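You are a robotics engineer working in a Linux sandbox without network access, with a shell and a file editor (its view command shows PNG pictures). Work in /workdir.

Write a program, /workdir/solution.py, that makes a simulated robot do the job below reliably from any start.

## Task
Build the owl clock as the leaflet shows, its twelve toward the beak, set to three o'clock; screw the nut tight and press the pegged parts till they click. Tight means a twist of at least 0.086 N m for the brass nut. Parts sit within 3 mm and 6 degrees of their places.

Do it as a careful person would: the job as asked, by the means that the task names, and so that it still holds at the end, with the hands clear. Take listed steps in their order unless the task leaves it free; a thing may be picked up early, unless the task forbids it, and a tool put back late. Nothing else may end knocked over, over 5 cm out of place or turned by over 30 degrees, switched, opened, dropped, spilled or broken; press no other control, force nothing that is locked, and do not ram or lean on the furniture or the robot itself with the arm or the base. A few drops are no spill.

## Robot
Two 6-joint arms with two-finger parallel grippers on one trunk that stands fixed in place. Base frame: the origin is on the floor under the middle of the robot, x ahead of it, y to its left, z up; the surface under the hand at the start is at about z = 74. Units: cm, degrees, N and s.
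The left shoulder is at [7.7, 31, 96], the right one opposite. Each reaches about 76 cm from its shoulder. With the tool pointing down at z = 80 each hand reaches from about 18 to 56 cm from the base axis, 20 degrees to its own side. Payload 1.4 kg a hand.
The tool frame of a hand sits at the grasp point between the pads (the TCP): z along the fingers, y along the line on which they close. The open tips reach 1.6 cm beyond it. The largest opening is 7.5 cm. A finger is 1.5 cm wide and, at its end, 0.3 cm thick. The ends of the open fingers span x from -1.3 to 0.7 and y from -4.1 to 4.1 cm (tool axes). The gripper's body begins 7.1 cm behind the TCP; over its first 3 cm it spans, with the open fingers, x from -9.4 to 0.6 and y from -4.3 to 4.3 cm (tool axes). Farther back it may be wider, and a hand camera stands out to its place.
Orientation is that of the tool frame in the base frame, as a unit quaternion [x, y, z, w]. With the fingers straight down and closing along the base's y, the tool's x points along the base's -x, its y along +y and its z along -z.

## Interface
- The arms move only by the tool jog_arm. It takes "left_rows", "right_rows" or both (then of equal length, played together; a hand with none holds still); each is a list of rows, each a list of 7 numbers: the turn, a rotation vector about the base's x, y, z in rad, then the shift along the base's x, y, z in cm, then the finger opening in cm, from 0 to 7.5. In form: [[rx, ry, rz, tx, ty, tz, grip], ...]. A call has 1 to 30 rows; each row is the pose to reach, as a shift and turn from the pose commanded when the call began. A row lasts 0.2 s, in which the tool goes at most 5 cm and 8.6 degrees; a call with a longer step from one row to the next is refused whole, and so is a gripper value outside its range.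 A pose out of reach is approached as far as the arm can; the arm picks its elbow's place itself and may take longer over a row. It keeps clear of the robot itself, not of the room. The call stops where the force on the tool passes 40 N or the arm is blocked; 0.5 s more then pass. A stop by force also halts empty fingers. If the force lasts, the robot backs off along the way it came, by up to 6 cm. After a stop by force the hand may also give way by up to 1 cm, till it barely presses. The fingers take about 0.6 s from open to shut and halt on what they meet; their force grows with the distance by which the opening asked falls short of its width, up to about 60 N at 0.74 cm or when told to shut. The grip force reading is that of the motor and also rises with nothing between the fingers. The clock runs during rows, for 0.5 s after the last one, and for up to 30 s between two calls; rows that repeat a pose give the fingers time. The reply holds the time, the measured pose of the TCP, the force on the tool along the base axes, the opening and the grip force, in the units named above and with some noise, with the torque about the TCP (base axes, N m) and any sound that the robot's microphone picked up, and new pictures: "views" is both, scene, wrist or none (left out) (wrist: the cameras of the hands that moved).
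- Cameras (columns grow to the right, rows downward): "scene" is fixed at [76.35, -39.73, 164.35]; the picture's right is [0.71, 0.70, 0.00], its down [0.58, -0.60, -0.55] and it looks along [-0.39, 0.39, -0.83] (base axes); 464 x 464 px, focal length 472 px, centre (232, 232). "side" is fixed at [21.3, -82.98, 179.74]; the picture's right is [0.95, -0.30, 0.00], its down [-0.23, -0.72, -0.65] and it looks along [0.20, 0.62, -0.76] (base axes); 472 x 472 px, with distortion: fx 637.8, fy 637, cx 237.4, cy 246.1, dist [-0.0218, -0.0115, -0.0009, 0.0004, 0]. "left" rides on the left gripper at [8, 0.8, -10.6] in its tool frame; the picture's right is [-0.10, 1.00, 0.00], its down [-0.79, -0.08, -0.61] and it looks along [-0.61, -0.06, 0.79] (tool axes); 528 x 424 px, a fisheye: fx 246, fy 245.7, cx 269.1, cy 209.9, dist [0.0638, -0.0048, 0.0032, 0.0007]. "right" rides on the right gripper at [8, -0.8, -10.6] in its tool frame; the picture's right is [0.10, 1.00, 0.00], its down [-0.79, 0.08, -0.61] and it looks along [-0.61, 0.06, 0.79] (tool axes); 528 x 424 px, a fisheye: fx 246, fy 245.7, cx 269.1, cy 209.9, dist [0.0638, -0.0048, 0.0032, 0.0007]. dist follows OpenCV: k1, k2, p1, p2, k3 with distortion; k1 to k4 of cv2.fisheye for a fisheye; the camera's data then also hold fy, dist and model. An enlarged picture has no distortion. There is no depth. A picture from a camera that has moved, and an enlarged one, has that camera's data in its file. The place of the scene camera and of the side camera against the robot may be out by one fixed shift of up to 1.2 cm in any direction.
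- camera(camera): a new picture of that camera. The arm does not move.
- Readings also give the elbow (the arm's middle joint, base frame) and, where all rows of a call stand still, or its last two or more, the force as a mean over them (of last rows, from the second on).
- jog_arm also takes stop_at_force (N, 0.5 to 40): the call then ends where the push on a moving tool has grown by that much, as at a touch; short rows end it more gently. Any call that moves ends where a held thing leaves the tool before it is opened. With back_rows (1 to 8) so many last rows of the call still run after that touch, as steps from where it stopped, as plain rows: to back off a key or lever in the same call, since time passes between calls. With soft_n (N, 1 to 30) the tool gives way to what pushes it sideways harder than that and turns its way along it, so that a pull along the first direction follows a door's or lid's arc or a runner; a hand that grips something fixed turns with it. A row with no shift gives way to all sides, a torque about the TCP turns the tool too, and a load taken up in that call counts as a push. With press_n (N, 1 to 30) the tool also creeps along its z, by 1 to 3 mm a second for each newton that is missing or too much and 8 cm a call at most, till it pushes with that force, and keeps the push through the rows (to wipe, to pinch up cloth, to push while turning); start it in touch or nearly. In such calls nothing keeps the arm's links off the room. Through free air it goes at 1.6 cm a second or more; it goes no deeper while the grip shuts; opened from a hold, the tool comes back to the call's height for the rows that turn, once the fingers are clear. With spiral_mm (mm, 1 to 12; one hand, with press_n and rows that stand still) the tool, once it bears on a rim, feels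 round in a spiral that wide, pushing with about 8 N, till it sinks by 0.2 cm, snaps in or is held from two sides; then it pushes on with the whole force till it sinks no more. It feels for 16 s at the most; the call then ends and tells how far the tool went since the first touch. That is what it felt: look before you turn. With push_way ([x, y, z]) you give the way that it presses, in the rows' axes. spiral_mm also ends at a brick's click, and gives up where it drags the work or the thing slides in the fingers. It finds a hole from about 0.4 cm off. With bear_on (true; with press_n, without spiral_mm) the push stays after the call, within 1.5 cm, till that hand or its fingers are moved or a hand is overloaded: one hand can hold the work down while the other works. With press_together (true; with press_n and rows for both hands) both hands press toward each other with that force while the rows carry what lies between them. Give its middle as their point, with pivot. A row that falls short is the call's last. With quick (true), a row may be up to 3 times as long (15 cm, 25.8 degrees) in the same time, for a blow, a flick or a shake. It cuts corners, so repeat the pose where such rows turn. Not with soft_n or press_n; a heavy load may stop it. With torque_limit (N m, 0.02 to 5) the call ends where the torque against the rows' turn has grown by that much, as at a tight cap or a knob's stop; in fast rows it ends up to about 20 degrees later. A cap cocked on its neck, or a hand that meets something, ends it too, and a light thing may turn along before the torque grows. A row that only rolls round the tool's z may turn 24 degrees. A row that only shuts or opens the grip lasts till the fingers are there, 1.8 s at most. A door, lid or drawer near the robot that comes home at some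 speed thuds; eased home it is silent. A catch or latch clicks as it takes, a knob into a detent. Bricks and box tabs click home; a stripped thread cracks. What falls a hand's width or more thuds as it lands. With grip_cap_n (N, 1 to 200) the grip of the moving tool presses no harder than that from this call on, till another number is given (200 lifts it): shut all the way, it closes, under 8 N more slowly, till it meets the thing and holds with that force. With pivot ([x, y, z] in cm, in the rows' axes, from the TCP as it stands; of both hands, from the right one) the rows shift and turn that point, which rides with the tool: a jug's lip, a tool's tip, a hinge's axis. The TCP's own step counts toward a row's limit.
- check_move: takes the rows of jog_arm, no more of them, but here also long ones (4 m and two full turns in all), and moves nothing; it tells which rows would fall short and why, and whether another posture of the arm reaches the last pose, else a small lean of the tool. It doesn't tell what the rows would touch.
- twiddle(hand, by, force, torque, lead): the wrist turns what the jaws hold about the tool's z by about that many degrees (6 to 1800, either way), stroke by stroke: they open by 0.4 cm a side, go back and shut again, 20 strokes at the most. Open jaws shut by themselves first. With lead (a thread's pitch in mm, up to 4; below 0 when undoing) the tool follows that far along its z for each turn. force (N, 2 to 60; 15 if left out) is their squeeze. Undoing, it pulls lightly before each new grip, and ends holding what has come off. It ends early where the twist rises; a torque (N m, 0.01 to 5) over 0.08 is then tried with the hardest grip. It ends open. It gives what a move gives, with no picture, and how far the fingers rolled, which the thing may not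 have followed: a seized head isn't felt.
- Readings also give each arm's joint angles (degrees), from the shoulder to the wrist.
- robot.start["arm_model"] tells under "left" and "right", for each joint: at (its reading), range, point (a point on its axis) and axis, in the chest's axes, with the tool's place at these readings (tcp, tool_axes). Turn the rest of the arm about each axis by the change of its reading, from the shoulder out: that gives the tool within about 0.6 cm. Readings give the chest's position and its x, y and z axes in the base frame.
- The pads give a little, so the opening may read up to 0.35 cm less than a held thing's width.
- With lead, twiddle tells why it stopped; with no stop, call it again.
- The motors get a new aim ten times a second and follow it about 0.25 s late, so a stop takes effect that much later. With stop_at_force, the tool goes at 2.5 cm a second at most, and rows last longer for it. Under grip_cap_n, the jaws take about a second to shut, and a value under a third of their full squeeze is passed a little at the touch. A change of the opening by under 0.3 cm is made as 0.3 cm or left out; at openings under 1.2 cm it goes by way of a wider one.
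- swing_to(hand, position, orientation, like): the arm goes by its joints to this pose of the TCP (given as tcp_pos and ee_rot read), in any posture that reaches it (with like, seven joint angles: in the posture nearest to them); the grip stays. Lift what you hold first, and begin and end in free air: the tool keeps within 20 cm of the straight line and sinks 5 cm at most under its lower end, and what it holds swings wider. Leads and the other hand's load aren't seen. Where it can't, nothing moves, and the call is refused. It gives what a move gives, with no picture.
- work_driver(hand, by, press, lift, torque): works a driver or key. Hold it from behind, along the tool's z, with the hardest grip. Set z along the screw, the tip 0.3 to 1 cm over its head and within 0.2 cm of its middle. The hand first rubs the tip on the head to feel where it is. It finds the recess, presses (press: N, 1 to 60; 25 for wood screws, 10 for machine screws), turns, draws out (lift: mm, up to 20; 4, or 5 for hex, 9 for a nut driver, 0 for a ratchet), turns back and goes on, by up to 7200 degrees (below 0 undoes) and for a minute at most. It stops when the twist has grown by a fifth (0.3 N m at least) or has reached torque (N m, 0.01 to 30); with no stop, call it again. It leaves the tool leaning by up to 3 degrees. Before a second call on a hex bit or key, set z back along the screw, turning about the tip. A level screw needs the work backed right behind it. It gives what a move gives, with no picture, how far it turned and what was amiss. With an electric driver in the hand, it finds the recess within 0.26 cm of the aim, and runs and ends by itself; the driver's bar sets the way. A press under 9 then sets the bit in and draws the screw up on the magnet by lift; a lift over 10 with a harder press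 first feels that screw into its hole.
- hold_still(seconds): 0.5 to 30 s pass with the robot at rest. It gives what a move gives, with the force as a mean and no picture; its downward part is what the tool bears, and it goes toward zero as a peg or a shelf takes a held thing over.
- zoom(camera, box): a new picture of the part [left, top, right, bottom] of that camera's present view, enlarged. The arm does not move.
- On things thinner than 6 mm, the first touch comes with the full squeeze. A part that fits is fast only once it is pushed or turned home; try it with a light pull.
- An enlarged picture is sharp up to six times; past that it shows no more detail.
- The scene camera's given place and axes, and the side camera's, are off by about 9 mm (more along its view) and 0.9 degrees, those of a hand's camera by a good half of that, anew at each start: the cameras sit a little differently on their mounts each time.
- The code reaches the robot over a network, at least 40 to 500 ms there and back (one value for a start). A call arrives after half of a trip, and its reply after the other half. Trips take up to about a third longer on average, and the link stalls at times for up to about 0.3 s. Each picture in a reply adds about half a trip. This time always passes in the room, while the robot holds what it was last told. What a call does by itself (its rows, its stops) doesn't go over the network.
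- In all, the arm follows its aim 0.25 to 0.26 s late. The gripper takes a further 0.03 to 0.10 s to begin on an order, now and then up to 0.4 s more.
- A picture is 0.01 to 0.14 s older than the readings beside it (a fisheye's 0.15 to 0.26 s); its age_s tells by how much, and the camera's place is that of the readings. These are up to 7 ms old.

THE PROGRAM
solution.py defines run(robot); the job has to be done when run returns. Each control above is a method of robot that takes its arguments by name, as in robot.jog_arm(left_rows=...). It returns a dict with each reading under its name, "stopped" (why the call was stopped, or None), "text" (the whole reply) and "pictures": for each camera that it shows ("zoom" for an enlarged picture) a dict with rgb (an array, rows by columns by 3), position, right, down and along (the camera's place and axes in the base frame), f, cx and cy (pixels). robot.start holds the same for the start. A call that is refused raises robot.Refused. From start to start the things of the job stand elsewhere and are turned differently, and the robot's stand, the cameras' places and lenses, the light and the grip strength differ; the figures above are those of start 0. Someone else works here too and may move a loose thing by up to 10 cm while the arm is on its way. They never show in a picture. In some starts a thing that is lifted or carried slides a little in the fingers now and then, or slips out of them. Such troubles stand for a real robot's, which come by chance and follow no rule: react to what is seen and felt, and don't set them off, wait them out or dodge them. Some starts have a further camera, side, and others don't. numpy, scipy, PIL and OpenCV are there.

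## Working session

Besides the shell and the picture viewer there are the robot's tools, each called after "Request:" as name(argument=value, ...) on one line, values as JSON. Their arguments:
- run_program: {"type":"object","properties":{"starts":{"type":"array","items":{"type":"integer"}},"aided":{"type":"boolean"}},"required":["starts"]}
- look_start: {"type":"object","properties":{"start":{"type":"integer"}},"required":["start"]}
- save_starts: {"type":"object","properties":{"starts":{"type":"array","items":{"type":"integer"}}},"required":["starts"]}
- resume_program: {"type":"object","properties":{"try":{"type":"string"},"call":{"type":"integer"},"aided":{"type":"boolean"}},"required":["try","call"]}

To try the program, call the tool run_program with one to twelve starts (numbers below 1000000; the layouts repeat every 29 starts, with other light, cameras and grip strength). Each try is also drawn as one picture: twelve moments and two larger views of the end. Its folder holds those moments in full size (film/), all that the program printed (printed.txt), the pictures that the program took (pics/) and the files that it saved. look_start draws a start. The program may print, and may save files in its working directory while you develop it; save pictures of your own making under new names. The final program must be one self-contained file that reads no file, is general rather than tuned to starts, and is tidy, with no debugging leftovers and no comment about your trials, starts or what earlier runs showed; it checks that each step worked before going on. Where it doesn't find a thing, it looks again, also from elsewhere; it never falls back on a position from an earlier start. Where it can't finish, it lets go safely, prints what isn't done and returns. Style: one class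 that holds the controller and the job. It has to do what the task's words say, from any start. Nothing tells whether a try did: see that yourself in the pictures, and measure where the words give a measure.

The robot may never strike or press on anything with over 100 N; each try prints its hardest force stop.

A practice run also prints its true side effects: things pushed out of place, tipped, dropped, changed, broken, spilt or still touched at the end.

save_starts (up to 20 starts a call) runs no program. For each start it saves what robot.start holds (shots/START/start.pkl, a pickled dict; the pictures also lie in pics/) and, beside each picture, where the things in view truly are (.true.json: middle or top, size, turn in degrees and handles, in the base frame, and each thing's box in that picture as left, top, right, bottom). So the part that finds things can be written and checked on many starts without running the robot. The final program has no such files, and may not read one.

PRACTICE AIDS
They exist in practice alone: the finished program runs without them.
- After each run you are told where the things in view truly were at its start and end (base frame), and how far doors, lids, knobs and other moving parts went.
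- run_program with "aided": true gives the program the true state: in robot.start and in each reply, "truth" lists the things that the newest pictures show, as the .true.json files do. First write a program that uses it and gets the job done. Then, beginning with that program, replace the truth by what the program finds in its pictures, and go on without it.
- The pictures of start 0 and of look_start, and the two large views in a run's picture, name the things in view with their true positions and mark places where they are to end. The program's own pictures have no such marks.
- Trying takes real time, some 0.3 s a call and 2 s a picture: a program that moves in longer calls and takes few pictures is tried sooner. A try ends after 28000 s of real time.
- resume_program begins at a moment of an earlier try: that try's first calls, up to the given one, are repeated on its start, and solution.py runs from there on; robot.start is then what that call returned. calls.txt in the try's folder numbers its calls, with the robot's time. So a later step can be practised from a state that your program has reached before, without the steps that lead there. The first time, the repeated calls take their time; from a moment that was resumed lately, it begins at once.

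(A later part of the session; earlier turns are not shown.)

```bash
cd /workdir && cat src/e_planning.py src/f_skills.py dev.py exp.py solution.py
```

```text
    # -------------------------------------------------------------- keeping clear

    def lying(self, without=None):
        return [thing for thing in self.things
                if thing is not without and all(thing is not arm.holds for arm in self.arms)]

    def relief(self, without=None, margin=.25):
        """A map of the heights of the lying things, each grown by the margin."""
        heights = np.full(MAP_SHAPE, TABLE, 'f4')
        solids = [(apply(self.place(thing), body.corners), body.opaque)
                  for thing in self.lying(without) for body in thing.model]
        for corners, filled in sorted(solids, key=lambda item: item[0][:, 2].max()):
            outline = cv2.convexHull(map_cells(corners).astype('i4')[:, ::-1].copy())
            cv2.drawContours(heights, [outline], 0, float(corners[:, 2].max()), cv2.FILLED if filled else 1)
        size = 2 * int(round(margin / MAP_CELL)) + 1
        return cv2.dilate(heights, cv2.getStructuringElement(cv2.MORPH_ELLIPSE, (size, size)))

    @staticmethod
    def clearance(heights, tools, points):
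        """How far points, riding with one tool pose or many, stay above a map of heights."""
        world = points @ np.swapaxes(tools[..., :3, :3], -1, -2) + tools[..., None, :3, 3]
        cells = map_cells(world)
        return (world[..., 2] - heights[cells[..., 0], cells[..., 1]]).min(-1)

    @staticmethod
    def hand_points(arm, *gaps):
        """Points on the fingers at these openings and on the camera, in the tool's frame."""
        camera = arm.mount[:3, 3] + stack(box(0, 0, 1.1), -1.1, 1.1)
        return np.vstack([FINGER_POINTS * [1, side, 1] + [0, side * gap / 2, 0]
                          for gap in gaps for side in (-1, 1)] + [camera])

    def load_points(self, arm):
        """Points on the hand and on what it holds, in the tool's frame."""
        points = self.hand_points(arm, arm.gap, arm.grip)
        if arm.holds is None:
            return points
        return np.vstack([points] + [apply(arm.holds.in_hand, body.points[::4]) for body in arm.holds.model])

    def park(self, arm):
        self.travel(arm, upright(27, arm.shoulder[1] * 1.5, 94, np.sign(arm.shoulder[1]) * 35 * DEG), 88)

    def use(self, arm):
        """Gives this arm the table: the other one goes aside."""
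        for other in self.arms:
            if other is not arm and other is not self.parked:
                self.park(other)
                self.parked = other

    def travel(self, arm, goal, height=0., **options):
        """Rises over what lies on the way, swings across by the joints and comes down to the goal."""
        self.anchor(arm)
        start = self.tool(arm)
        q0, q1 = arm.q, self.joints_for(arm, goal)
        shares = np.linspace(0, 1, int(np.abs(q1 - q0).max() / (2 * DEG)) + 2)
        swing = np.array([forward(arm.shoulder, q0 + share * (q1 - q0)) for share in shares])
        swing[:, :3, 3] += np.outer(1 - shares, (start - swing[0])[:3, 3]) + np.outer(shares, (goal - swing[-1])[:3, 3])
        above = self.clearance(self.relief(margin=1.5), swing, self.load_points(arm))
        height = max(height, (swing[:, 2, 3] - above).max() + 1.3)
        swing[:, 2, 3] = np.interp(shares, (0, 1), (max(height, start[2, 3]), max(height, goal[2, 3])))
        first, last = (raised(T, max(0, height - T[2, 3])) for T in (start, goal))
        path = [*self.line(arm, start, first), *self.joints_for(arm, swing[1:-1]), *self.line(arm, last, last)]
        return self.glide(arm, path + self.line(arm, last, goal), **options)

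    def shift(self, arm, goal, **options):
        """Goes straight to the goal."""
        return self.glide(arm, self.line(arm, self.tool(arm), goal), **options)

    def creep(self, arm, shift, pace=.5, hold=1, **options):
        """Shifts the commanded pose, so that joints that are under way keep their lag."""
        count = int(np.linalg.norm(shift) / pace) + 1
        aims = [pose(np.multiply(shift, k / count)) @ arm.aim for k in range(1, count + 1)]
        return self.play(arm, aims + aims[-1:] * hold, **options)

    def approach(self, arm, goal, rise=1.):
        """Comes down on the goal so that every joint arrives from a known side, and learns its lag."""
        q = self.joints_for(arm, goal)
        descent = q - self.joints_for(arm, raised(goal, rise))
        ways = np.where(np.abs(descent) > .2 * DEG, np.sign(descent), 1)
        q = self.joints_for(arm, goal, ways)
        pitching = np.array([0, 1, 1, 1, 0, 0])
        run_up = ways * np.maximum(np.abs(descent) + .8 * DEG * pitching, 1.6 * DEG)
        away = q - run_up
        away[1] -= max(0, goal[2, 3] + rise - self.tool_height(arm, away)) / 35
        self.glide(arm, self.line(arm, self.tool(arm), raised(self.tool(arm), max(0, goal[2, 3] + rise - self.tool(arm)[2, 3])))
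                   + [away - ways * (1 - pitching) * .3 * DEG], speed=1.5)
        self.glide(arm, [q - run_up * (.55 * pitching), q], speed=.6, crawl=.5, hold=1)
        side = (ways < 0).astype(int)
        arm.friction[side, np.arange(6)] += .6 * np.clip(q - arm.q, -.8 * DEG, .8 * DEG)

    def tool_height(self, arm, q):
        return self.tool(arm)[2, 3] + (forward(arm.shoulder, q) - forward(arm.shoulder, arm.q))[2, 3]

    # -------------------------------------------------------------- planning

    @staticmethod
    def openings(grasp):
        """The openings with which the fingers may come down round a part, the widest first."""
        return [min(7.5, grasp.width + spare) for spare in (2., 1.1)]

    def grasp_costs(self, arm, grasps, places, maps, spare):
        """For a part lying at each of the places, what each grasp costs; inf where it can't be done."""
        tools = places[..., None, :, :] @ np.array([grasp.tool for grasp in grasps])
        room = np.minimum(self.room(arm, tools), self.room(arm, raised(tools, 3)) + .1)
        costs = np.where(room > 0, 4 * (1 - np.minimum(room, 1)) ** 2, np.inf)
        for index, grasp in enumerate(grasps):
            points = self.hand_points(arm, grasp.width, min(7.5, grasp.width + spare))
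            for heights, penalty in zip(maps, (np.inf, 1.5)):
                open_ = np.isfinite(costs[..., index])
                if open_.any():
                    blocked = self.clearance(heights, tools[..., index, :, :][open_], points) < .05
                    costs[..., index][open_] += np.where(blocked, penalty, 0)
        return costs

    def goal_of(self, job):
        """Where a step's part belongs. The parts on the shaft are centred on the movement."""
        goal = self.place(self.board) @ job.place
        if job.top > 6:
            goal[:2, 3] = self.place(self.named('movement')[0])[:2, 3]
        return goal

    def named(self, kind):
        return [thing for thing in self.things if thing.kind == kind]

    def placing_costs(self, arm, job, part):
        """What each grasp costs at a step's place, and the turn that a round part should have there."""
        grasps = GRASPS[job.kind]
        maps = [self.relief(part, margin) for margin in (.2, .5)]
        costs = self.grasp_costs(arm, grasps, self.goal_of(job)[None], maps, .9)[0]
        costs += [grasp.cost + ((grasp.lean / DEG - 5) / 10) ** 2 for grasp in grasps]
        turns = np.zeros(len(grasps))
        if job.kind in ROUND:
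            best = costs.reshape(-1, len(LEANS)).argmin(0) * len(LEANS) + np.arange(len(LEANS))
            best = np.resize(best, len(grasps))
            turns = np.array([grasps[b].heading - grasp.heading for b, grasp in zip(best, grasps)])
            costs = costs[best]
        return costs, turns

    def free_spots(self, part):
        """Poses on the free table, between the things, where the part could be laid down."""
        outlines = [apply(self.place(thing), body.corners)[:, :2] for thing in self.things for body in thing.model]
        self.known_table = cv2.convexHull(np.vstack(outlines + [self.known_table]).astype('f4'))[:, 0]
        yaws = [0] if part.kind in ROUND else np.arange(0, 360, 20) * DEG
        spots = np.array([flat(x, y, TABLE, yaw) for x in np.arange(24, 56, 2.) for y in np.arange(-34, 56, 2.)
                          if cv2.pointPolygonTest(self.known_table, (x, y), True) > 3 for yaw in yaws])
        points = np.vstack([body.points[::3] for body in part.model] + [np.zeros((1, 3))]) * [1, 1, 0]
        return spots[self.clearance(self.relief(part, 1.6), spots, points) > -.01]

    def plan(self, job, part):
        """The cheapest next move for a part: to its place, or to a spot where it can be taken anew."""
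        grasps, here = GRASPS[job.kind], self.place(part)
        maps = [self.relief(part, margin) for margin in (.3, .9)]
        plans, picks, ends = [], [], []
        for arm in self.arms:
            picking = self.grasp_costs(arm, grasps, here[None], maps, 1.1)[0]
            placing, turns = self.placing_costs(arm, job, part)
            best = (picking + placing).argmin()
            plans.append(Record(cost=picking[best] + placing[best], arm=arm, grasp=grasps[best], turn=turns[best], spot=None))
            picking += [grasp.cost / 3 + (grasp.lean / DEG / 35) ** 2 for grasp in grasps]
            picks += [(picking[k], arm, grasps[k]) for k in picking.argsort()[:5] if np.isfinite(picking[k])]
            ends += [(placing[k], arm, grasps[k]) for k in placing.argsort()[:24] if np.isfinite(placing[k])]
        least = min((end[0] for end in ends), default=np.inf) + REGRASP_COST
        if picks and min(plan.cost for plan in plans) > least:
            spots = self.free_spots(part)
            onward = np.min([cost + self.grasp_costs(arm, [grasp], spots, maps, 1.1)[:, 0]
                             for cost, arm, grasp in ends], axis=0)
            onward += np.linalg.norm(spots[:, :2, 3] - here[:2, 3], axis=1) / 60
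            order = onward.argsort()[:400]
            for cost, arm, grasp in picks:
                yaws = np.arange(0, 360, 30) * DEG if job.kind in ROUND else np.zeros(1)
                turned = spots[order, None] @ spin(2, yaws)
                total = cost + onward[order, None] + self.grasp_costs(arm, [grasp], turned, maps, 1.1)[..., 0]
                best = np.unravel_index(total.argmin(), total.shape)
                plans.append(Record(cost=total[best] + REGRASP_COST, arm=arm, grasp=grasp, turn=0., spot=turned[best]))
        return min(plans, key=lambda plan: plan.cost)

    # -------------------------------------------------------------- taking and laying down

    def look_at(self, arm, thing, span=0.):
        picture = self.snap(arm, None if thing is self.board else self.bounds(thing, 1 + span))
        turns = [0.] if thing.kind in ROUND or not span else np.arange(-2, 3) * 6 * DEG
        return self.measure(arm, picture, thing, span, turns)

    def pick(self, arm, part, grasp):
        """Takes a part with a grasp and lifts it a little. Returns whether it is in the hand."""
        self.use(arm)
        goal = self.place(part) @ grasp.tool
        heights = self.relief(part, .5)
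        arm.grip = next((gap for gap in self.openings(grasp)
                         if self.clearance(heights, goal, self.hand_points(arm, gap)) > .05), self.openings(grasp)[-1])
        above = grasp.high - grasp.low + .6
        self.travel(arm, raised(goal, 5), hold=1)
        if not self.look_at(arm, part, 1.8):
            return False
        for _ in range(4):
            self.approach(arm, raised(self.place(part) @ grasp.tool, above))
            if not self.look_at(arm, part):
                return False
            miss = (self.place(part) @ grasp.tool - self.tool(arm))[:3, 3]
            log('pick hover', miss)
            if np.linalg.norm(miss[:2]) < .22:
                break
        for _ in range(3):
            drop = (self.place(part) @ grasp.tool - self.tool(arm))[2, 3]
            if drop < -.07:
                self.creep(arm, [0, 0, drop])
        log('pick at', six(inverse(self.place(part) @ grasp.tool) @ self.tool(arm)))
        self.set_grip(arm, 0, grip_cap_n=30)
        log('gap', arm.gap, grasp.width, self.reply[arm.hand + '_gripper_force'])
        self.loosen(part, .3)
        self.look_at(arm, part, .6)
        part.in_hand = inverse(self.tool(arm)) @ self.place(part)
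        log('in hand', six(grasp.tool @ part.in_hand))
        arm.holds = part
        self.shift(arm, raised(self.tool(arm), 1.5), hold=1)
        fit = self.measure_held(arm, self.snap(arm, self.bounds(part, 1)), HELD_SPREAD)
        log('lifted', six(grasp.tool @ part.in_hand), fit and fit.score)
        return bool(fit)

    def let_go(self, arm, on=None, spare=1.):
        part = arm.holds
        place = self.place(part)
        arm.holds = None
        self.put(part, place, on, .3)
        self.set_grip(arm, arm.gap + spare)

    def lay_down(self, arm, spot):
        part = arm.holds
        self.travel(arm, raised(spot @ inverse(part.in_hand), 2.5), hold=1)
        self.approach(arm, raised(spot @ inverse(part.in_hand), .8))
        self.creep(arm, [0, 0, TABLE - self.place(part)[2, 3] - .2])
        self.let_go(arm)
        part.z = TABLE
        self.shift(arm, raised(self.tool(arm), 3), hold=1)
        return self.look_at(arm, part, .8)
"""development wrapper: concatenates src/*.py, logs calls and fits"""
import re,glob,os,pickle,sys,time
import numpy as np
from PIL import Image
np.set_printoptions(precision=3,suppress=True,linewidth=170)
def source(): return ''.join(open(f).read() for f in sorted(glob.glob('/workdir/src/*.py')))
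import linecache
_s=source();linecache.cache['owl']=(len(_s),None,_s.splitlines(True),'owl')
exec(compile(_s,'owl','exec'),globals())
NAMES={'owl wing':'wing','owl foot':'foot','owl beak':'beak','eye disc':'eye','owl pupil':'pupil','clock movement':'movement','clock face':'face','brass nut':'nut','centre cap':'cap','hour hand':'hour','minute hand':'minute','owl board':'board'}
MID=dict(wing=-.8,foot=-.35,beak=-.5,movement=.7,hour=1.38,minute=2.17,board=3.95)
def truepose(t):
    k=NAMES[t['name']];return flat(t['centre'][0],t['centre'][1],t['foot_top_z'][0],(t['yaw']-(90 if k=='hour' else 0))*DEG)@flat(0,-MID.get(k,0))
def six(T): return np.r_[T[:3,3],turn_of(T)/DEG].round(2)
def drawfit(picture,fit,crop=True,size=400):
    im=picture['rgb'].copy();u=project(picture,apply(fit.pose,fit.edges.points));k=1.
    if crop and len(u):
        c=(u.max(0)+u.min(0))/2;s=max(40,np.ptp(u,axis=0).max()/2*1.25+10);k=size/(2*s)
        im=cv2.warpAffine(im,np.array([[k,0,-(c[0]-s)*k+(k-1)/2],[0,k,-(c[1]-s)*k+(k-1)/2]]),(size,size),flags=cv2.INTER_CUBIC);u=(u-c+s)*k
    for p,g in zip(u,fit.good):cv2.circle(im,(int(p[0]),int(p[1])),1,(0,255,0) if g else (255,0,255),-1)
    return im
class Tap:
    """counts calls; keeps last truth"""
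    def __init__(s,r):s._r=r;s.start=r.start;s.Refused=r.Refused;s.n=0;s.truth=r.start.get('truth');s.log=[]
    def __getattr__(s,name):
        def f(**k):
            r=getattr(s._r,name)(**k);s.n+=1
            if r.get('truth'):s.truth=r['truth']
            odd=[l for l in r.get('text','').splitlines() if not re.match(r'(time_s|(left|right)_[a-z_ ]+|chest \w+):|(left|right) joints allow',l)]
            if (odd or r.get('stopped')) and name not in('zoom','camera'):print(f'   [{s.n} {name}]',r.get('stopped'),'|',' / '.join(odd)[:400])
            s.log.append((name,k,{a:b for a,b in r.items() if a!='pictures'}))
            return r
        return f
    def __getstate__(s):return {}
    def __setstate__(s,d):pass
FITS=[None];SAVE=[True];TAP=[None]
_fit=fit_edges
def fit_edges(picture,model,*a,**k):
    f=_fit(picture,model,*a,**k);FITS[0]=f
    if SAVE[0] and TAP[0]:
        kind=next((n for n,m in MODELS.items() if m is model),'fingers');os.makedirs('fits',exist_ok=True)
        Image.fromarray(drawfit(picture,f)).save(f'fits/{TAP[0].n:04d}_{kind}.jpg',quality=88)
    return f
def tap(robot):TAP[0]=Tap(robot);return TAP[0]
def checkpoint(job,name):
    d={k:v for k,v in vars(job).items() if k not in('robot','reply')};pickle.dump((d,job.robot.start,job.robot.n),open(name+'.pkl','wb'));print('checkpoint',name,'call',job.robot.n)
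def restore(cls,robot,path):
    d,start,n=pickle.load(open(path,'rb'));job=cls.__new__(cls);vars(job).update(d);job.robot=tap(robot);job.reply=robot.start;job.robot.start=start;job.robot.n=n
    for t in job.things:t.model=MODELS[t.kind]
    return job
def log(*a):print(f'[{TAP[0].n if TAP[0] else 0}]',*[np.round(x,2) if isinstance(x,(np.ndarray,float,np.floating)) else x for x in a])
def rel(j,kind):
    "true pose of the named things in the true board frame"
    T=[t for t in j.robot.truth if t['name']=='owl board']
    if not T:return None
    B=inverse(truepose(T[0]));return [(six(B@truepose(t))[[0,1,2,5]].tolist(),t['tilt']) for t in j.robot.truth if NAMES[t['name']]==kind and np.linalg.norm((B@truepose(t))[:2,3])<13]
def force(j,arm):return np.array(j.reply.get(arm.hand+'_mean force') or j.reply[arm.hand+'_contact_force'])
from dev import *
def setup(robot):
    j=OwlClockBuilder(tap(robot));L,R=j.arms
    for t in robot.start['truth']:j.add_thing(NAMES[t['name']],truepose(t)@flat(z=74-t['foot_top_z'][0]))
    j.board=B=j.named('board')[0];j.steps=leaflet_steps()
    for arm in (R,L):
        s=1 if arm is L else -1;j.use(arm)
        j.travel(arm,upright(36,s*35,90));j.calibrate_camera(arm)
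        c=flat(0,-12*(s<0))@j.place(B)@flat(0,4)
        for dx,dy,z,yaw,lean in[(0,0,88,0,8),(-2,3,84,-50,0),(-2,-3,84,50,0),(2,0,86,0,20),(-4,-4,82,-100,0),(-4,4,86,90,-8),(-6,0,81,10,8)]:
            az=np.arctan2(c[1,3]-s*30,c[0,3]-6);G=upright(c[0,3]+dx,c[1,3]+dy,z,az+yaw*DEG,lean*DEG)
            if j.room(arm,G)<0:continue
            j.travel(arm,G,hold=1);f=j.measure(arm,j.snap(arm),B,span=2.5 if z==88 else 0)
            if not f:log('board fit failed')
    return j
def fetch(j,job):
    part=min([p for p in j.named(job.kind) if not p.done],key=lambda p:j.plan(job,p).cost)
    for k in range(4):
        p=j.plan(job,part);log('plan',job.kind,p.arm.hand,p.grasp.heading/DEG,p.grasp.lean/DEG,p.cost,None if p.spot is None else six(p.spot))
        if not j.pick(p.arm,part,p.grasp):raise RuntimeError('pick failed')
        if p.spot is None:return p,part
        log('laid',bool(j.lay_down(p.arm,p.spot)))
def offset(j,arm,goal):
    "held part relative to its goal: world shift, rotation"
    P=j.place(arm.holds);return np.r_[(P-goal)[:3,3],turn_of(P@inverse(goal))/DEG]
def look(j,arm,job,goal):
    part=arm.holds;base=j.board if job.top<6 else j.named('movement')[0]
    a=j.measure(arm,j.snap(arm),j.board)
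    pic=j.snap(arm,np.vstack([j.bounds(part,1),apply(goal,stack(circle(2.5),0))]))
    b=j.measure_held(arm,pic,HELD_SPREAD);c=j.measure(arm,pic,base)
    return [f and round(float(f.score),2) for f in(a,b,c)]
def hover(j,p,job):
    arm=p.arm;part=arm.holds;goal=lambda:j.goal_of(job)@flat(yaw=p.turn);h=job.top-job.place[2,3]
    j.travel(arm,raised(goal()@inverse(part.in_hand),h+2),hold=1);log('above',look(j,arm,job,goal()),offset(j,arm,goal()))
    for k in range(5):
        j.approach(arm,raised(goal()@inverse(part.in_hand),h+.3));s=look(j,arm,job,goal());e=offset(j,arm,goal());log('hover',s,e)
        if np.linalg.norm(e[:2])<.07:break
    return goal,h
def wiggle(j,arm,a0=1.2,a1=3.2,n=29,per=7):
    q=backward(arm.shoulder,arm.aim)[0];k=np.arange(n);a=np.linspace(a0,a1,n)*DEG
    return j.play(arm,[forward(arm.shoulder,q+[0,0,0,r*np.cos(t),r*np.sin(t),0]) for r,t in zip(a,k*2*np.pi/per)]+[arm.aim])
import sys
sys.path.insert(0,'/workdir')
from exp import *
def run(robot):
    j=restore(OwlClockBuilder,robot,'/workdir/runs/013_start0/hover.pkl');p=j.p;arm=p.arm;job=j.steps[0];part=arm.holds;SAVE[0]=False
    rng=np.random.default_rng(0);j.creep(arm,[0,0,3.5]);j.creep(arm,[0,0,-2.5],pace=.3)
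    F=lambda q:forward(arm.shoulder,q);aq=lambda:backward(arm.shoulder,arm.aim)[0]
    q0=arm.q.copy();base=q0+.6*(aq()-q0);j.play(arm,[F(base)]);q0=arm.q.copy();print((base-q0)/DEG)
    for k,band,sg in((3,.8,-1),(2,1.1,1),(0,.5,1),(4,.75,1)):
        for name,prof in(('step',[-2.3,-2.3,1,1,1]),('ramp',[-2.5,-2.5,0,.5,.8,1,1,1]),('far',[-3.5,-3.5,0,1,1,1])):
            E=[]
            for n in range(6):
                t=q0[k]+rng.uniform(-.2,.2)*DEG;A=[]
                for s in prof:q=base.copy();q[k]=t+sg*s*band*DEG;A.append(F(q))
                j.play(arm,A);e=(arm.q-q0)/DEG;e[k]=(arm.q[k]-t)/DEG;E.append(e)
            E=np.array(E);print(k,name,E[:,k].round(2),'std',E.std(0).round(2),'last',E[-1].round(2))
    # backlash: j1 lead up and down with looks
    B=j.board;q1=arm.q.copy();o=None;out=[]
    for lead in(1.2,.3,0,-.3,-.6,-.8,-1.0,-1.2,-.3,0,.3,.6,.8,1.,1.2):
        q=base.copy();q[0]=q1[0]+lead*DEG;j.play(arm,[F(q)]*2);pic=j.snap(arm)
        f=fit_edges(pic,B.model,inverse(j.camera(arm))@j.place(B),np.diag([.5,.5,.5,.02,.02,.02])**2,j.screens(arm,B));c=(j.place(B)@inverse(f.pose))[:3,3]-arm.shoulder;r=j.camera_reading(pic)[:3,3]-arm.shoulder
        v=-np.array([np.arctan2(c[1],c[0]),np.arctan2(r[1],r[0])])/DEG;o=v if o is None else o;out.append((lead,*(v-o).round(2).tolist()))
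    print(out)
```

View /workdir/start0/pics/000_scene.png

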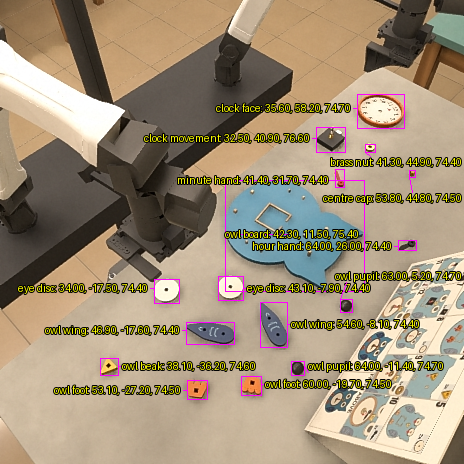

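```bash
cd /workdir && ls runs runs/013_start0 runs/014_start0 runs/015_start0 | head -80; cat runs/014_start0/printed.txt | head -70; python3 -c "
import json
d=json.load(open('shots/0/pics/000_scene.true.json')) if __import__('os').path.exists('shots/0/pics/000_scene.true.json') else None
print(json.dumps(d)[:3000])"
```

```text
runs:
001_start0
003_start0
004_start0
005_start0
006_start0
007_start0
008_start0
009_start0
010_start0
011_start0
012_start0
013_start0
014_start0
015_start0

runs/013_start0:
cal.pkl
calls.txt
film
film.png
fits
held.pkl
hover.pkl
pics
printed.txt
solution.py

runs/014_start0:
calls.txt
film
film.png
pics
printed.txt
solution.py

runs/015_start0:
calls.txt
film
film.png
pics
printed.txt
solution.py
   [90 jog_arm] None | the right tool went since the first touch: [0.02, -0.06, -0.08]
[92] spiral [ 0.05 -0.09] [ 0.26 -0.16  1.39 -0.22] [ 0.23 -0.04  0.9 ] [ 0.33 -0.13  0.89  2.08  0.14  0.72] 10.47 [([8.95, 0.97, 2.0, 1.0], 2)]
[102] wiggle [-0.18 -0.19] [-0.56  0.09  1.45  0.26] [-0.5   0.14  0.89] [-0.5   0.11  0.92  1.15  0.25  0.6 ] 7.5 [([8.54, 0.22, 2.1, 1.0], 1)]
   [109 jog_arm] None | the right tool went since the first touch: [0.01, -0.05, -0.08]
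[111] spiral [0.13 0.17] [ 0.21  0.02  1.33 -0.21] [0.27 0.07 0.9 ] [0.28 0.08 0.89 1.73 0.05 0.49] 10.43 [([8.76, 0.99, 2.1, 0.0], 2)]
[121] wiggle [0.04 0.09] [-0.1   0.16  1.2   0.13] [0.03 0.25 0.92] [0.   0.24 0.92 0.45 0.31 0.57] 6.4 [([8.52, 0.72, 2.1, 0.0], 1)]
   [128 jog_arm] None | the right tool went since the first touch: [0.01, -0.04, -0.08]
[130] spiral [0.02 0.17] [ 0.2   0.16  1.43 -0.04] [0.2  0.24 0.89] [0.26 0.21 0.91 1.54 0.06 0.63] 10.47 [([8.65, 1.01, 2.1, 1.0], 2)]
[140] wiggle [ 0.13 -0.2 ] [-0.12 -0.27  1.44  0.13] [-0.02 -0.15  0.87] [-0.01 -0.19  0.9   0.38  0.17  0.4 ] 8.2 [([9.02, 0.66, 2.1, 0.0], 0)]
   [147 jog_arm] None | the right tool went since the first touch: [0.02, -0.05, -0.1]
[149] spiral [ 0.14 -0.19] [ 0.39 -0.27  1.03 -0.14] [ 0.38 -0.16  0.91] [ 0.45 -0.21  0.88  2.08  0.11  0.34] 10.41 [([9.17, 1.04, 2.0, 0.0], 2)]
[159] wiggle [ 0.09 -0.13] [-0.05 -0.18  1.51 -0.1 ] [ 0.03 -0.03  0.38] [ 0.02 -0.04  0.41  0.91  0.59  0.41] 6.2 [([8.92, 0.67, 1.5, 0.0], 1)]
   [166 jog_arm] None | the right tool went since the first touch: [0.01, -0.04, -0.05]
[168] spiral [0.15 0.02] [ 0.22 -0.03  1.54 -0.32] [ 0.22 -0.08  0.87] [ 0.2  -0.07  0.9   1.14  0.04  0.47] 10.53 [([8.85, 0.88, 2.1, 0.0], 1)]
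[178] wiggle [-0.08 -0.03] [-0.2   0.05  1.26  0.13] [0.01 0.01 0.49] [-0.04  0.01  0.49  0.52  0.57  0.33] 6.3 [([8.82, 0.68, 1.6, 0.0], 1)]
   [185 jog_arm] None | the right tool went since the first touch: [-0.03, -0.01, 0.07]
[187] spiral [-0.19 -0.15] [-0.09 -0.08  1.35  0.  ] [-0.07 -0.03  0.44] [-0.05  0.    0.54  2.2  -1.99  0.95] 10.39 [([8.69, 0.6, 1.4, 1.0], 3)]
[197] wiggle [0.07 0.06] [-0.11  0.04  1.16  0.23] [-0.01  0.15  0.91] [0.04 0.13 0.94 0.77 0.11 0.74] 8.3 [([8.68, 0.86, 2.1, 1.0], 1)]
   [204 jog_arm] None | the right tool went since the first touch: [0.01, 0.01, -0.04]
[206] spiral [ 0.05 -0.05] [0.1  0.04 1.51 0.11] [0.18 0.11 0.91] [0.27 0.12 0.9  0.72 0.37 0.37] 10.41 [([8.69, 0.96, 2.1, 1.0], 1)]
[216] wiggle [0.2  0.19] [0.13 0.27 1.05 0.17] [0.3  0.44 0.89] [0.3  0.42 0.92 0.56 0.21 0.26] 7.6 [([8.4, 1.1, 2.1, 1.0], 1)]
{"time_s": 0.0, "things": [{"name": "owl board", "centre": [42.3, 11.5, 75.4], "size": [23.6, 28.9, 2.9], "yaw": -82.0, "tilt": 0, "foot_top_z": [74.0, 76.9], "box": [225, 180, 364, 291]}, {"name": "clock face", "centre": [35.6, 58.2, 74.7], "size": [12.3, 12.3, 1.4], "yaw": -36.0, "tilt": 0, "foot_top_z": [74.0, 75.4], "box": [357, 94, 404, 128]}, {"name": "eye disc", "centre": [43.1, -7.9, 74.4], "size": [5.2, 4.9, 0.9], "yaw": 108.0, "tilt": 0, "foot_top_z": [74.0, 74.9], "box": [218, 276, 243, 300]}, {"name": "eye disc", "centre": [34.0, -17.5, 74.4], "size": [5.2, 4.9, 0.9], "yaw": -165.0, "tilt": 0, "foot_top_z": [74.0, 74.9], "box": [154, 279, 179, 303]}, {"name": "clock movement", "centre": [32.5, 40.9, 76.6], "size": [5.2, 6.6, 5.2], "yaw": -1.0, "tilt": 0, "foot_top_z": [74.0, 79.2], "box": [316, 127, 345, 152]}, {"name": "brass nut", "centre": [41.3, 44.9, 74.4], "size": [2.4, 2.4, 0.8], "yaw": 159.0, "tilt": 0, "foot_top_z":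 [74.0, 74.8], "box": [365, 144, 375, 152]}, {"name": "hour hand", "centre": [64.0, 26.0, 74.4], "size": [4.3, 1.5, 0.8], "yaw": -113.0, "tilt": 0, "foot_top_z": [74.0, 74.8], "box": [398, 240, 416, 250]}, {"name": "minute hand", "centre": [41.4, 31.7, 74.4], "size": [1.5, 5.8, 0.8], "yaw": 53.0, "tilt": 0, "foot_top_z": [74.0, 74.8], "box": [335, 169, 344, 187]}, {"name": "centre cap", "centre": [53.8, 44.8, 74.5], "size": [1.3, 1.3, 1.1], "yaw": -7.0, "tilt": 0, "foot_top_z": [74.0, 75.1], "box": [409, 170, 415, 177]}, {"name": "owl wing", "centre": [54.6, -8.1, 74.4], "size": [3.6, 9.8, 0.9], "yaw": -112.0, "tilt": 0, "foot_top_z": [74.0, 74.9], "box": [260, 302, 287, 347]}, {"name": "owl pupil", "centre": [64.0, -11.4, 74.7], "size": [2.4, 2.4, 1.4], "yaw": 104.0, "tilt": 0, "foot_top_z": [74.0, 75.4], "box": [291, 361, 304, 375]}, {"name": "owl foot", "centre": [60.0, -19.7, 74.5], "size": [3.7, 2.9, 0.9], "yaw": 34.0, "tilt": 0, "foot_top_z": [74.0, 74.9], "box": [241, 376, 261, 395]}, {"name": "owl wing", "centre": [46.9, -17.6, 74.4], "size": [3.6, 9.8, 0.9], "yaw": -60.0, "tilt": 0, "foot_top_z": [74.0, 74.9], "box": [186, 322, 234, 344]}, {"name": "owl pupil", "centre": [63.0, 5.2, 74.7], "size": [2.4, 2.4, 1.4], "yaw": -121.0, "tilt": 0, "foot_top_z": [74.0, 75.4], "box": [340, 299, 352, 312]}, {"name": "owl foot", "centre": [53.1, -27.2, 74.5], "size": [3.7, 2.9, 0.9], "yaw": -144.0, "tilt": 0, "foot_top_z": [74.0, 74.9], "box": [187, 380, 207, 399]}, {"name": "owl beak", "centre": [38.1, -36.2, 74.6], "size": [2.8, 2.8, 1.2], "yaw": 2.0, "tilt": 0, "foot_top_z": [74.0, 75.2], "box": [100, 358, 118, 375]}]}
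```

```bash
cd /workdir && for r in 008 009 010 011; do echo "== $r"; tail -n 14 runs/${r}_start0/solution.py | cut -c1-260; echo --; head -c 2200 runs/${r}_start0/printed.txt; done; echo; echo == 015; cat runs/015_start0/printed.txt
```

```text
== 008
import sys,os,time
sys.path.insert(0,'/workdir')
from kin import *
def run(robot):
    d=Dev(robot);h='left';A=Arm(robot.start,h)
    G=tool([42,14,82],-10);d.swing(h,G);qc=reachable(A,G)
    d.move(h,G,hold=3)
    for j,band in enumerate([.6,1.8,1.3,1.,.9,.9]):
        for sg in(1,-1):
            q=qc.copy();q[j]+=sg*np.radians(band+1.);d.move(h,A.fk(q),hold=1,tag=('pre',j,sg))
            for k in range(12):
                q[j]+=sg*np.radians(.06);d.move(h,A.fk(q),hold=1,tag=('step',j,sg))
        d.move(h,G,hold=1)
    d.save()
--
== 009
    checkpoint(j,'cal')
    # repeatability of an approach
    G=upright(45,14,81,-20*DEG,5*DEG);j.travel(L,raised(G,2),86);q0=j.joints_for(L,G)
    for crawl,speed,back in((.3,3,3),(.15,.5,3),(.6,.6,3),(1.,1.,4),(.15,.3,2)):
        E=[]
        for k in range(8):
            q=j.joints_for(L,flat(*rng.uniform(-.2,.2,3))@G);side=np.array([1,1,1,-1,1,1])
            j.glide(L,[q-side*back*DEG]);j.glide(L,[q],speed=speed,crawl=crawl,hold=1)
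            E.append(np.r_[(L.q-q)/DEG,(forward(L.shoulder,L.q)-forward(L.shoulder,q))[:3,3]])
        E=np.array(E);print(crawl,speed,back,'mean',E.mean(0).round(2),'std',E.std(0).round(3))
    for depth in(.2,.4,.6,.8,1.2):
      for speed in(.15,.6):
        j.glide(L,[q0-side*3*DEG]);j.glide(L,[q0],speed=.6,crawl=.6,hold=1);T=forward(L.shoulder,L.q);q=L.q
        j.play(L,[raised(L.aim,-z) for z in np.arange(depth,0,-speed)[::-1]]);print(depth,speed,(forward(L.shoulder,L.q)-T)[:3,3].round(2),((L.q-q)/DEG).round(2))
--
right mount [0. 0. 0. 0. 0. 0.] 0.14942528735632185
arrive [-17.06 -32.88 -35.34  52.14 116.77 -31.76] fix [ -20.48    7.04  -27.31   16.86 -101.32  -18.53] (np.float64(0.6), np.int64(367), np.float64(2.2))
[[  0.32  12.13 -27.26  -0.15  -0.11   0.19]
 [ -0.29  -0.03  -0.26  -1.9   -0.8    0.07]
 [  0.    -0.    -0.01   0.42   0.3    0.  ]
 [ -0.19  -0.1    0.    -0.03  -0.13  -0.02]
 [ -1.9    1.27   2.99   0.08  -0.07  -0.81]
 [ -0.    -0.    -0.    -0.    -0.     0.  ]] [ 0.006  0.212 -0.476 -0.033  0.022  0.052]
left mount [-0.17  0.03 -0.21 -0.09  0.26 -0.11] 0.9841269841269841
arrive [-0.11  0.03  0.1  -0.03 -0.11  0.  ] fix [ 0.3   0.05 -0.04 -1.43  2.21 -1.76] (np.float64(0.97), np.int64(561), np.float64(2.2))
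arrive [ 0.17 -0.19  0.48  0.39  0.4   0.21] fix [ 0.19 -0.08  0.07  0.2   0.2  -0.51] (np.float64(0.91), np.int64(456), np.float64(1.3))
arrive [ 0.36  0.07  0.35 -0.33  0.25  0.12] fix [-0.24 -0.01  0.07 -0.21  0.07 -0.35] (np.float64(0.94), np.int64(497), np.float64(3.7))
arrive [0.38 0.08 0.15 0.02 0.65 0.29] fix [ 0.37 -0.5   0.04  0.24  0.13 -1.52] (np.float64(0.95), np.int64(422), np.float64(4.5))
arrive [  4.44   0.26  -3.92 -10.84  -5.58 -62.19] fix [ 0.24 -0.15  0.08  0.05  0.29  0.05] (np.float64(0.97), np.int64(490), np.float64(2.6))
arrive [ -3.09  -0.38  -6.18  -9.07  -6.91 -47.27] fix [ 0.04  0.04 -0.03  0.14  0.45  0.06] (np.float64(0.97), np.int64(461), np.float64(20.1))
arrive [  -2.47    7.66   -6.    -21.14   16.53 -120.67] fix [-0.23 -0.17  0.04  0.33 -0.31 -0.31] (np.float64(0.95), np.int64(449), np.float64(13.6))
[[11.22 -5.63 -8.8   0.23 -0.6  -0.22]
 [ 0.43 -0.1   0.52  1.9   0.9   0.55]
 [ 0.    0.02  0.05  0.53  0.34  0.  ]
 [-0.14 -0.11 -0.04  0.02 -0.03 -0.05]
 [-3.8  -9.11 -7.64 -0.13 -0.03 -4.31]
 [-0.01  0.02  0.   -0.08  0.02  0.02]] [ 0.196 -0.098 -0.154 -0.066 -0.159 -0.133]
checkpoint cal call 37
0.3 3 3 mean [-13.13 -24.64  37.02 -14.08  11.29  77.62  -5.37  10.25   1.76] std [ 2.623  4.445  8.35  19.198  7.221 31.7    1.624  1.998  1.722]
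0.15 0.5 3 mean [ -9.01 -20.6   38.33 -19.86   7.15  46.86  -7.39   7.55  -0.8 ] std [ 6.328  5.262 10.226  8.863  3.293 26.179  6.378  3.545  1.452]
0.6 0.6 3 mean [ -0.84 -1== 010
    checkpoint(j,'cal')
    # repeatability of an approach
    G=upright(45,14,81,-20*DEG,5*DEG);j.travel(L,raised(G,2),86);q0=j.joints_for(L,G)
    for crawl,speed,back in((.3,3,3),(.15,.5,3),(.6,.6,3),(1.,1.,4),(.15,.3,2)):
        E=[]
        for k in range(8):
            q=j.joints_for(L,flat(*rng.uniform(-.2,.2,3))@G);side=np.array([1,1,1,-1,1,1])
            j.glide(L,[q-side*back*DEG]);j.glide(L,[q],speed=speed,crawl=crawl,hold=1)
            E.append(np.r_[(L.q-q)/DEG,(forward(L.shoulder,L.q)-forward(L.shoulder,q))[:3,3]])
        E=np.array(E);print(crawl,speed,back,'mean',E.mean(0).round(2),'std',E.std(0).round(3))
    for depth in(.2,.4,.6,.8,1.2):
      for speed in(.15,.6):
        j.glide(L,[q0-side*3*DEG]);j.glide(L,[q0],speed=.6,crawl=.6,hold=1);T=forward(L.shoulder,L.q);q=L.q
        j.play(L,[raised(L.aim,-z) for z in np.arange(depth,0,-speed)[::-1]]);print(depth,speed,(forward(L.shoulder,L.q)-T)[:3,3].round(2),((L.q-q)/DEG).round(2))
--
right mount [ 0.36 -0.05  0.43 -0.31 -0.04 -0.36] 0.9849624060150376
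arrive [ 0.69 -0.21  0.2   0.28 -0.01 -0.51] fix [-0.34 -0.08  0.34 -0.11 -2.5  -1.21] (np.float64(0.96), np.int64(465), np.float64(1.5))
[[-4.44  2.21 -5.49 -0.27 -0.4   0.13]
 [-0.2   0.1   0.06  0.04 -1.93  0.12]
 [ 0.    0.    0.    0.4   0.3   0.  ]
 [-0.2  -0.1   0.   -0.03 -0.12 -0.02]
 [ 0.83 -0.37  0.61 -0.02 -0.13 -0.8 ]
 [-0.    0.    0.    0.   -0.    0.  ]] [-0.077  0.039 -0.096  0.014 -0.006  0.011]
left mount [-0.17  0.03 -0.21 -0.09  0.26 -0.11] 0.9841269841269841
arrive [ 3.04  6.86 -0.4  -0.81  0.25 -7.62] fix [ 0.06  0.23 -0.02 -0.94  1.95 -2.44] (np.float64(0.95), np.int64(549), np.float64(2.0))
arrive [  8.22   1.45  -2.85  -0.79   1.89 -10.47] fix [ 0.42 -0.29  0.19  0.27  0.62 -0.71] (np.float64(0.95), np.int64(434), np.float64(6.2))
arrive [-3.62  8.71 -6.14 -5.51  0.43 -6.35] fix [ 0.04  0.26 -0.01 -0.33  0.3  -2.55] (np.float64(0.93), np.int64(495), np.float64(6.1))
arrive [  1.21   7.38  -6.86  -3.3    0.31 -10.54] fix [ 0.11  0.01  0.1  -0.09  0.08  1.83] (np.float64(0.95), np.int64(471), np.float64(6.1))
arrive [ 13.03  -5.2  -11.09  -9.51  -0.84 -53.58] fix [ 0.03  0.03  0.02 -0.16 -0.01  0.11] (np.float64(0.95), np.int64(526), np.float64(1.5))
arrive [-15.91   4.16 -18.56  -4.1  -18.66  49.09] fix [ 0.26 -0.09 -0.2   0.63 -0.18 -0.03] (np.float64(0.97), np.int64(479), np.float64(20.1))
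arrive [ -2.34  24.14 -23.42  -9.28  -0.5  -27.61] fix [-0.08  0.02  0.06 -0.04  0.09  0.46] (np.float64(0.94), np.int64(471), np.float64(14.0))
[[ 43.86   4.35 -44.11   0.03  -1.81  -0.14]
 [  0.32  -0.03   1.28   2.48   0.6    0.8 ]
 [  0.    -0.01   0.04   0.45   0.23   0.  ]
 [ -0.19  -0.07  -0.03  -0.13  -0.08  -0.11]
 [-12.59  -3.51  -0.31   0.14  -0.06  -3.68]
 [  0.03   0.01  -0.    -0.04  -0.06   0.  ]] [ 0.766  0.076 -0.77  -0.22  -0.061 -0.005]
checkpoint cal call 35
0.3 3 3 mean [-31.28 -17.52 -31.78  39.77   6.69   1.67  -0.98  24.11  25.95] std [1.968 0.368 1.151 0.283 0.059 0.204 0.104 1.358 0.501]
0.15 0.5 3 mean [ -8.06 -28.99  19.1    2.41   3.97   3.15  -4.59   8.31  10.95] std [0.115 0.756 0.872 0.08  0.504 0.182 0.479 0.344 0.805]
0.6 0.6 3 mean [ -8.05 -29.29  == 011
    return
    # repeatability of an approach
    G=upright(45,14,81,-20*DEG,5*DEG);j.travel(L,raised(G,2),86);q0=j.joints_for(L,G)
    for crawl,speed,back in((.3,3,3),(.15,.5,3),(.6,.6,3),(1.,1.,4),(.15,.3,2)):
        E=[]
        for k in range(8):
            q=j.joints_for(L,flat(*rng.uniform(-.2,.2,3))@G);side=np.array([1,1,1,-1,1,1])
            j.glide(L,[q-side*back*DEG]);j.glide(L,[q],speed=speed,crawl=crawl,hold=1)
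            E.append(np.r_[(L.q-q)/DEG,(forward(L.shoulder,L.q)-forward(L.shoulder,q))[:3,3]])
        E=np.array(E);print(crawl,speed,back,'mean',E.mean(0).round(2),'std',E.std(0).round(3))
    for depth in(.2,.4,.6,.8,1.2):
      for speed in(.15,.6):
        j.glide(L,[q0-side*3*DEG]);j.glide(L,[q0],speed=.6,crawl=.6,hold=1);T=forward(L.shoulder,L.q);q=L.q
        j.play(L,[raised(L.aim,-z) for z in np.arange(depth,0,-speed)[::-1]]);print(depth,speed,(forward(L.shoulder,L.q)-T)[:3,3].round(2),((L.q-q)/DEG).round(2))
--
right mount [ 0.36 -0.05  0.43 -0.3  -0.04 -0.36] 0.9849624060150376
arrive [ 0.64 -0.27  0.26  0.23  0.01 -0.45] fix [-0.33 -0.08  0.36 -0.13 -2.52 -1.23] (np.float64(0.97), np.int64(466), np.float64(1.5))
[[-4.37  2.13 -5.59 -0.27 -0.39  0.13]
 [-0.2   0.1   0.07  0.04 -1.93  0.13]
 [ 0.    0.    0.    0.4   0.3   0.  ]
 [-0.2  -0.1   0.   -0.03 -0.12 -0.02]
 [ 0.81 -0.37  0.62 -0.02 -0.13 -0.8 ]
 [-0.    0.    0.    0.   -0.    0.  ]] [-0.076  0.037 -0.098  0.014 -0.007  0.011]
   [11 jog_arm] None | right hand out of reach, approached as far as the arm can: row 6 (row 6: joint 4 at its end (1 is at the shoulder); short by 1.2 cm and 1.0 degrees)
parked [38.36  6.76 91.4 ] [-43.524  55.32   37.441  86.842  90.304 -93.792]
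left mount [-0.17  0.03 -0.2  -0.08  0.26 -0.11] 0.9841269841269841
   [20 jog_arm] None | left hand out of reach, approached as far as the arm can: row 7 (row 7: the arm would meet the other arm; short by 1.8 cm and 2.0 degrees)
arrive [ 2.63  6.02 -0.32 -0.7   0.18 -6.58] fix [ 0.07  0.24 -0.04 -0.92  1.95 -2.48] (np.float64(0.96), np.int64(572), np.float64(2.0))
arrive [ 7.41  1.18 -0.24 -0.93  2.24 -6.75] fix [ 0.35 -0.2   0.08  0.18  0.57 -0.58] (np.float64(0.95), np.int64(401), np.float64(2.9))
arrive [-2.47  7.11 -0.25 -2.53  2.33 -7.03] fix [-0.04  0.2  -0.01 -0.49  0.25 -1.79] (np.float64(0.96), np.int64(495), np.float64(3.1))
arrive [ 3.34  6.33 -2.04 -1.09  2.48 -7.16] fix [ 0.28  0.    0.09 -0.28  0.23  0.48] (np.float64(0.94), np.int64(490), np.float64(8.5))
   [28 jog_arm] None | left hand out of reach, approached as far as the arm can: row 14 (row 14: the arm would meet the other arm; short by 0.8 cm and 6.0 degrees)
arrive [ 12.04  -5.39  -4.13  -7.25  -0.44 -52.24] fix [ 0.12 -0.09  0.04 -0.    0.11  0.  ] (np.float64(0.95), np.int64(469), np.float64(2.1))
arrive [-11.52   3.01  -7.53  -9.34  -0.16 -50.54] fix [-0.08 -0.11 -0.11  0.3   0.39 -0.48] (np.float64(0.97), np.int64(273), np.float64(9.4))
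   [33 jog_arm] None | left hand out of reach, approached as far as the arm can: row 2 (row 2: joint 4 at its end (1 is at the shoulder); short by 1.8 cm and 5.0 degrees)
arrive [  -0.96   19.25  -10.25  -17.38   21.83 -138.  ] fix
== 015
[ 0.11   0.026  0.662 -0.554  0.492  0.297]
3 step [-0.08 -0.15  0.27  0.29 -0.03 -0.06] std [0.03 0.   0.08 0.17 0.05 0.05] last [ 0.08 -0.02  0.3  -0.06  0.07  0.11]
3 ramp [ 0.01 -0.06  0.04 -0.04  0.5   0.29] std [0.03 0.02 0.05 0.2  0.01 0.  ] last [ 0.06 -0.03  0.28  0.29  0.08  0.1 ]
3 far [ 0.57  0.09  0.3  -0.05  0.64  0.09] std [0.03 0.04 0.07 0.26 0.04 0.04] last [ 0.16 -0.13  0.49  0.09  0.18  0.21]
2 step [0.69 0.01 0.75 0.64 0.61 0.63] std [0.04 0.03 0.25 0.06 0.01 0.  ] last [ 0.06 -0.16  0.63 -0.78  0.18  0.11]
2 ramp [0.71 0.73 0.6  0.61 0.79 0.8 ] std [0.03 0.03 0.08 0.1  0.01 0.  ] last [ 0.13 -0.24  0.8  -0.62  0.19  0.1 ]
2 far [ 0.34  0.72  0.25 -0.35  0.99  1.05] std [0.06 0.03 0.49 0.19 0.05 0.03] last [ 0.24 -0.28  1.05 -0.98  0.29  0.1 ]
0 step [0.23 0.03 0.03 0.29 0.02 0.17] std [0.11 0.02 0.01 0.02 0.05 0.04] last [ 0.17 -0.25  0.96 -0.91  0.3   0.2 ]
0 ramp [-0.14  0.05 -0.04  0.14  0.04  0.01] std [0.08 0.   0.   0.   0.07 0.04] last [ 0.01 -0.26  0.99 -0.78  0.38  0.21]
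0 far [ 0.01  0.26  0.03  0.22 -0.05  0.18] std [0.12 0.04 0.03 0.02 0.23 0.04] last [ 0.18 -0.35  1.08 -0.79 -0.1   0.2 ]
4 step [-0.06 -0.07  0.1   0.07 -0.09 -0.02] std [0.02 0.01 0.01 0.01 0.07 0.  ] last [-0.   -0.33  1.08 -0.8  -0.02  0.2 ]
4 ramp [-0.06  0.02  0.06 -0.04 -0.03 -0.07] std [0.01 0.   0.   0.   0.05 0.  ] last [ 0.02 -0.34  1.08 -0.8  -0.07  0.2 ]
4 far [-0.08 -0.09  0.06  0.14 -0.14  0.14] std [0.03 0.02 0.04 0.01 0.11 0.  ] last [-0.02 -0.37  1.19 -0.77  0.14  0.2 ]
[(1.2, 0.0, 0.0), (0.3, 0.01, -0.24), (0, 0.01, -0.36), (-0.3, -0.01, -0.41), (-0.6, -0.53, -0.89), (-0.8, -0.67, -1.05), (-1.0, -0.71, -1.1), (-1.2, -1.04, -1.39), (-0.3, -1.04, -1.05), (0, -0.96, -0.97), (0.3, -0.9, -0.9), (0.6, -0.35, -0.35), (0.8, -0.33, -0.33), (1.0, -0.14, -0.15), (1.2, 0.27, 0.25)]
```

```bash
cd /workdir && python3 - <<'E'
import pickle,numpy as np,sys
from kin import *
L=pickle.load(open('runs/008_start0/log.pkl','rb'))
print(type(L),len(L)); 
e=L[5] if isinstance(L,list) else None
print({k:(v if k!='pictures' else '..') for k,v in e.items()} if isinstance(e,dict) else [type(x) for x in e] if e else L.keys())
E
tail -n 22 runs/012_start0/printed.txt | cut -c1-220
```

```text
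<class 'tuple'> 2
checkpoint cal call 46
0.3 3 3 mean [-0.    0.41  0.51 -0.18  0.05  0.07 -0.31  0.14 -0.49] std [0.085 0.183 0.231 0.132 0.112 0.104 0.099 0.065 0.07 ]
0.15 0.5 3 mean [ 0.    0.32  0.79 -0.44  0.07  0.12 -0.33  0.15 -0.54] std [0.079 0.199 0.319 0.215 0.082 0.115 0.064 0.062 0.074]
0.6 0.6 3 mean [-0.01  0.27  0.57 -0.2   0.05  0.02 -0.29  0.15 -0.42] std [0.06  0.127 0.303 0.252 0.069 0.068 0.04  0.064 0.066]
1.0 1.0 4 mean [-0.06  0.28  0.92 -0.47  0.01 -0.08 -0.37  0.21 -0.56] std [0.077 0.171 0.392 0.308 0.106 0.168 0.109 0.063 0.058]
0.15 0.3 2 mean [-0.04  0.27  0.82 -0.41  0.1   0.12 -0.34  0.19 -0.51] std [0.105 0.164 0.161 0.179 0.129 0.139 0.05  0.067 0.092]
0.2 0.15 [ 0.09 -0.01 -0.01] [ 0.    0.01 -0.   -0.2   0.1   0.  ]
0.2 0.6 [-0.   -0.02 -0.2 ] [ 0.01  0.24  0.07 -0.25 -0.    0.1 ]
0.4 0.15 [ 0.08 -0.03 -0.25] [ 0.01  0.32  0.04 -0.47  0.04  0.09]
0.4 0.6 [-0.06  0.03 -0.38] [ 0.02  0.28  0.44 -0.64  0.09  0.1 ]
0.6 0.15 [-0.11  0.05 -0.51] [ 0.03  0.2   0.9  -1.1   0.09  0.  ]
0.6 0.6 [ 0.06 -0.02 -0.53] [-0.01  0.7   0.04 -0.65  0.01  0.1 ]
0.8 0.15 [-0.07 -0.07 -0.8 ] [ 0.14  0.63  0.83 -1.49  0.08  0.1 ]
0.8 0.6 [-0.08  0.02 -0.95] [ 0.01  0.98  0.6  -1.29 -0.01  0.  ]
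1.2 0.15 [ 0.08 -0.04 -0.97] [-0.    1.01  0.55 -1.65  0.    0.1 ]
1.2 0.6 [-0.03  0.03 -1.05] [-0.02  1.05  0.71 -1.61  0.01 -0.  ]
anchor True [-0.042 -0.075 -0.006 -0.119 -0.023  0.006]
[-0.102  0.685 -0.069  0.061  0.058 -0.124]
anchor True [-0.061 -0.091  0.01   0.004 -0.015  0.004]
[ 0.008  0.743 -0.228  0.169 -0.046  0.077]
anchor True [-0.026 -0.063 -0.034  0.002 -0.029 -0.092]
[-0.024  0.608  0.162  0.178 -0.034 -0.027]Traceback (most recent call last):
  File "<stdin>", line 6, in <module>
AttributeError: 'tuple' object has no attribute 'keys'
```

```bash
cd /workdir && python3 - <<'E'
import pickle,numpy as np,sys
np.set_printoptions(precision=2,suppress=True,linewidth=170)
S,L=pickle.load(open('runs/008_start0/log.pkl','rb'))
e=L[5]
print(type(e), e.keys() if isinstance(e,dict) else [type(x) for x in e])
from collections import defaultdict
D=defaultdict(list)
for e in L:
    tag=e.get('tag') if isinstance(e,dict) else None
    if tag and tag[0] in('pre','step'):
        r=e.get('reply') or e.get('r') or e
        D[tag[1:]].append(np.array(r['left_joint angles'])[[0,1,3,4,5,6]][tag[1]])
for k,v in D.items():print(k,np.array(v)-v[0])
E
```

```text
<class 'dict'> dict_keys(['tag', 'r', 'cmd', 'state', 'hand'])
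(0, 1) [0.  0.1 0.2 0.2 0.3 0.4 0.5 0.5 0.6 0.7 0.7 0.8 0.9]
(0, -1) [ 0.   0.  -0.1 -0.1 -0.1 -0.1 -0.1 -0.1 -0.2 -0.2 -0.3 -0.3 -0.4]
(1, 1) [0.  0.  0.  0.  0.  0.  0.  0.  0.1 0.1 0.1 0.1 0.2]
(1, -1) [ 0.   0.   0.   0.   0.   0.   0.   0.  -0.1 -0.1 -0.1 -0.1 -0.1]
(2, 1) [0.  0.1 0.1 0.1 0.1 0.5 0.5 0.5 0.5 0.5 0.5 0.5 0.6]
(2, -1) [ 0.  -0.3 -0.4 -0.4 -0.4 -0.8 -0.8 -0.8 -0.8 -0.8 -0.9 -1.  -1.1]
(3, 1) [0.  0.  0.  0.  0.  0.  0.1 0.1 0.3 0.4 0.4 0.4 0.9]
(3, -1) [ 0.  -0.1 -0.1 -0.1 -0.1 -0.1 -0.1 -0.1 -0.1 -0.1 -0.7 -0.8 -0.8]
(4, 1) [0.  0.1 0.1 0.1 0.4 0.5 0.5 0.5 0.5 0.5 0.8 0.8 0.8]
(4, -1) [ 0.  -0.2 -0.2 -0.2 -0.2 -0.2 -0.2 -0.2 -0.7 -0.7 -0.7 -0.7 -0.7]
(5, 1) [0.  0.1 0.1 0.1 0.2 0.2 0.3 0.4 0.4 0.4 0.6 0.6 0.6]
(5, -1) [ 0.  -0.1 -0.1 -0.1 -0.4 -0.5 -0.5 -0.5 -0.5 -0.5 -0.5 -0.5 -0.6]
```

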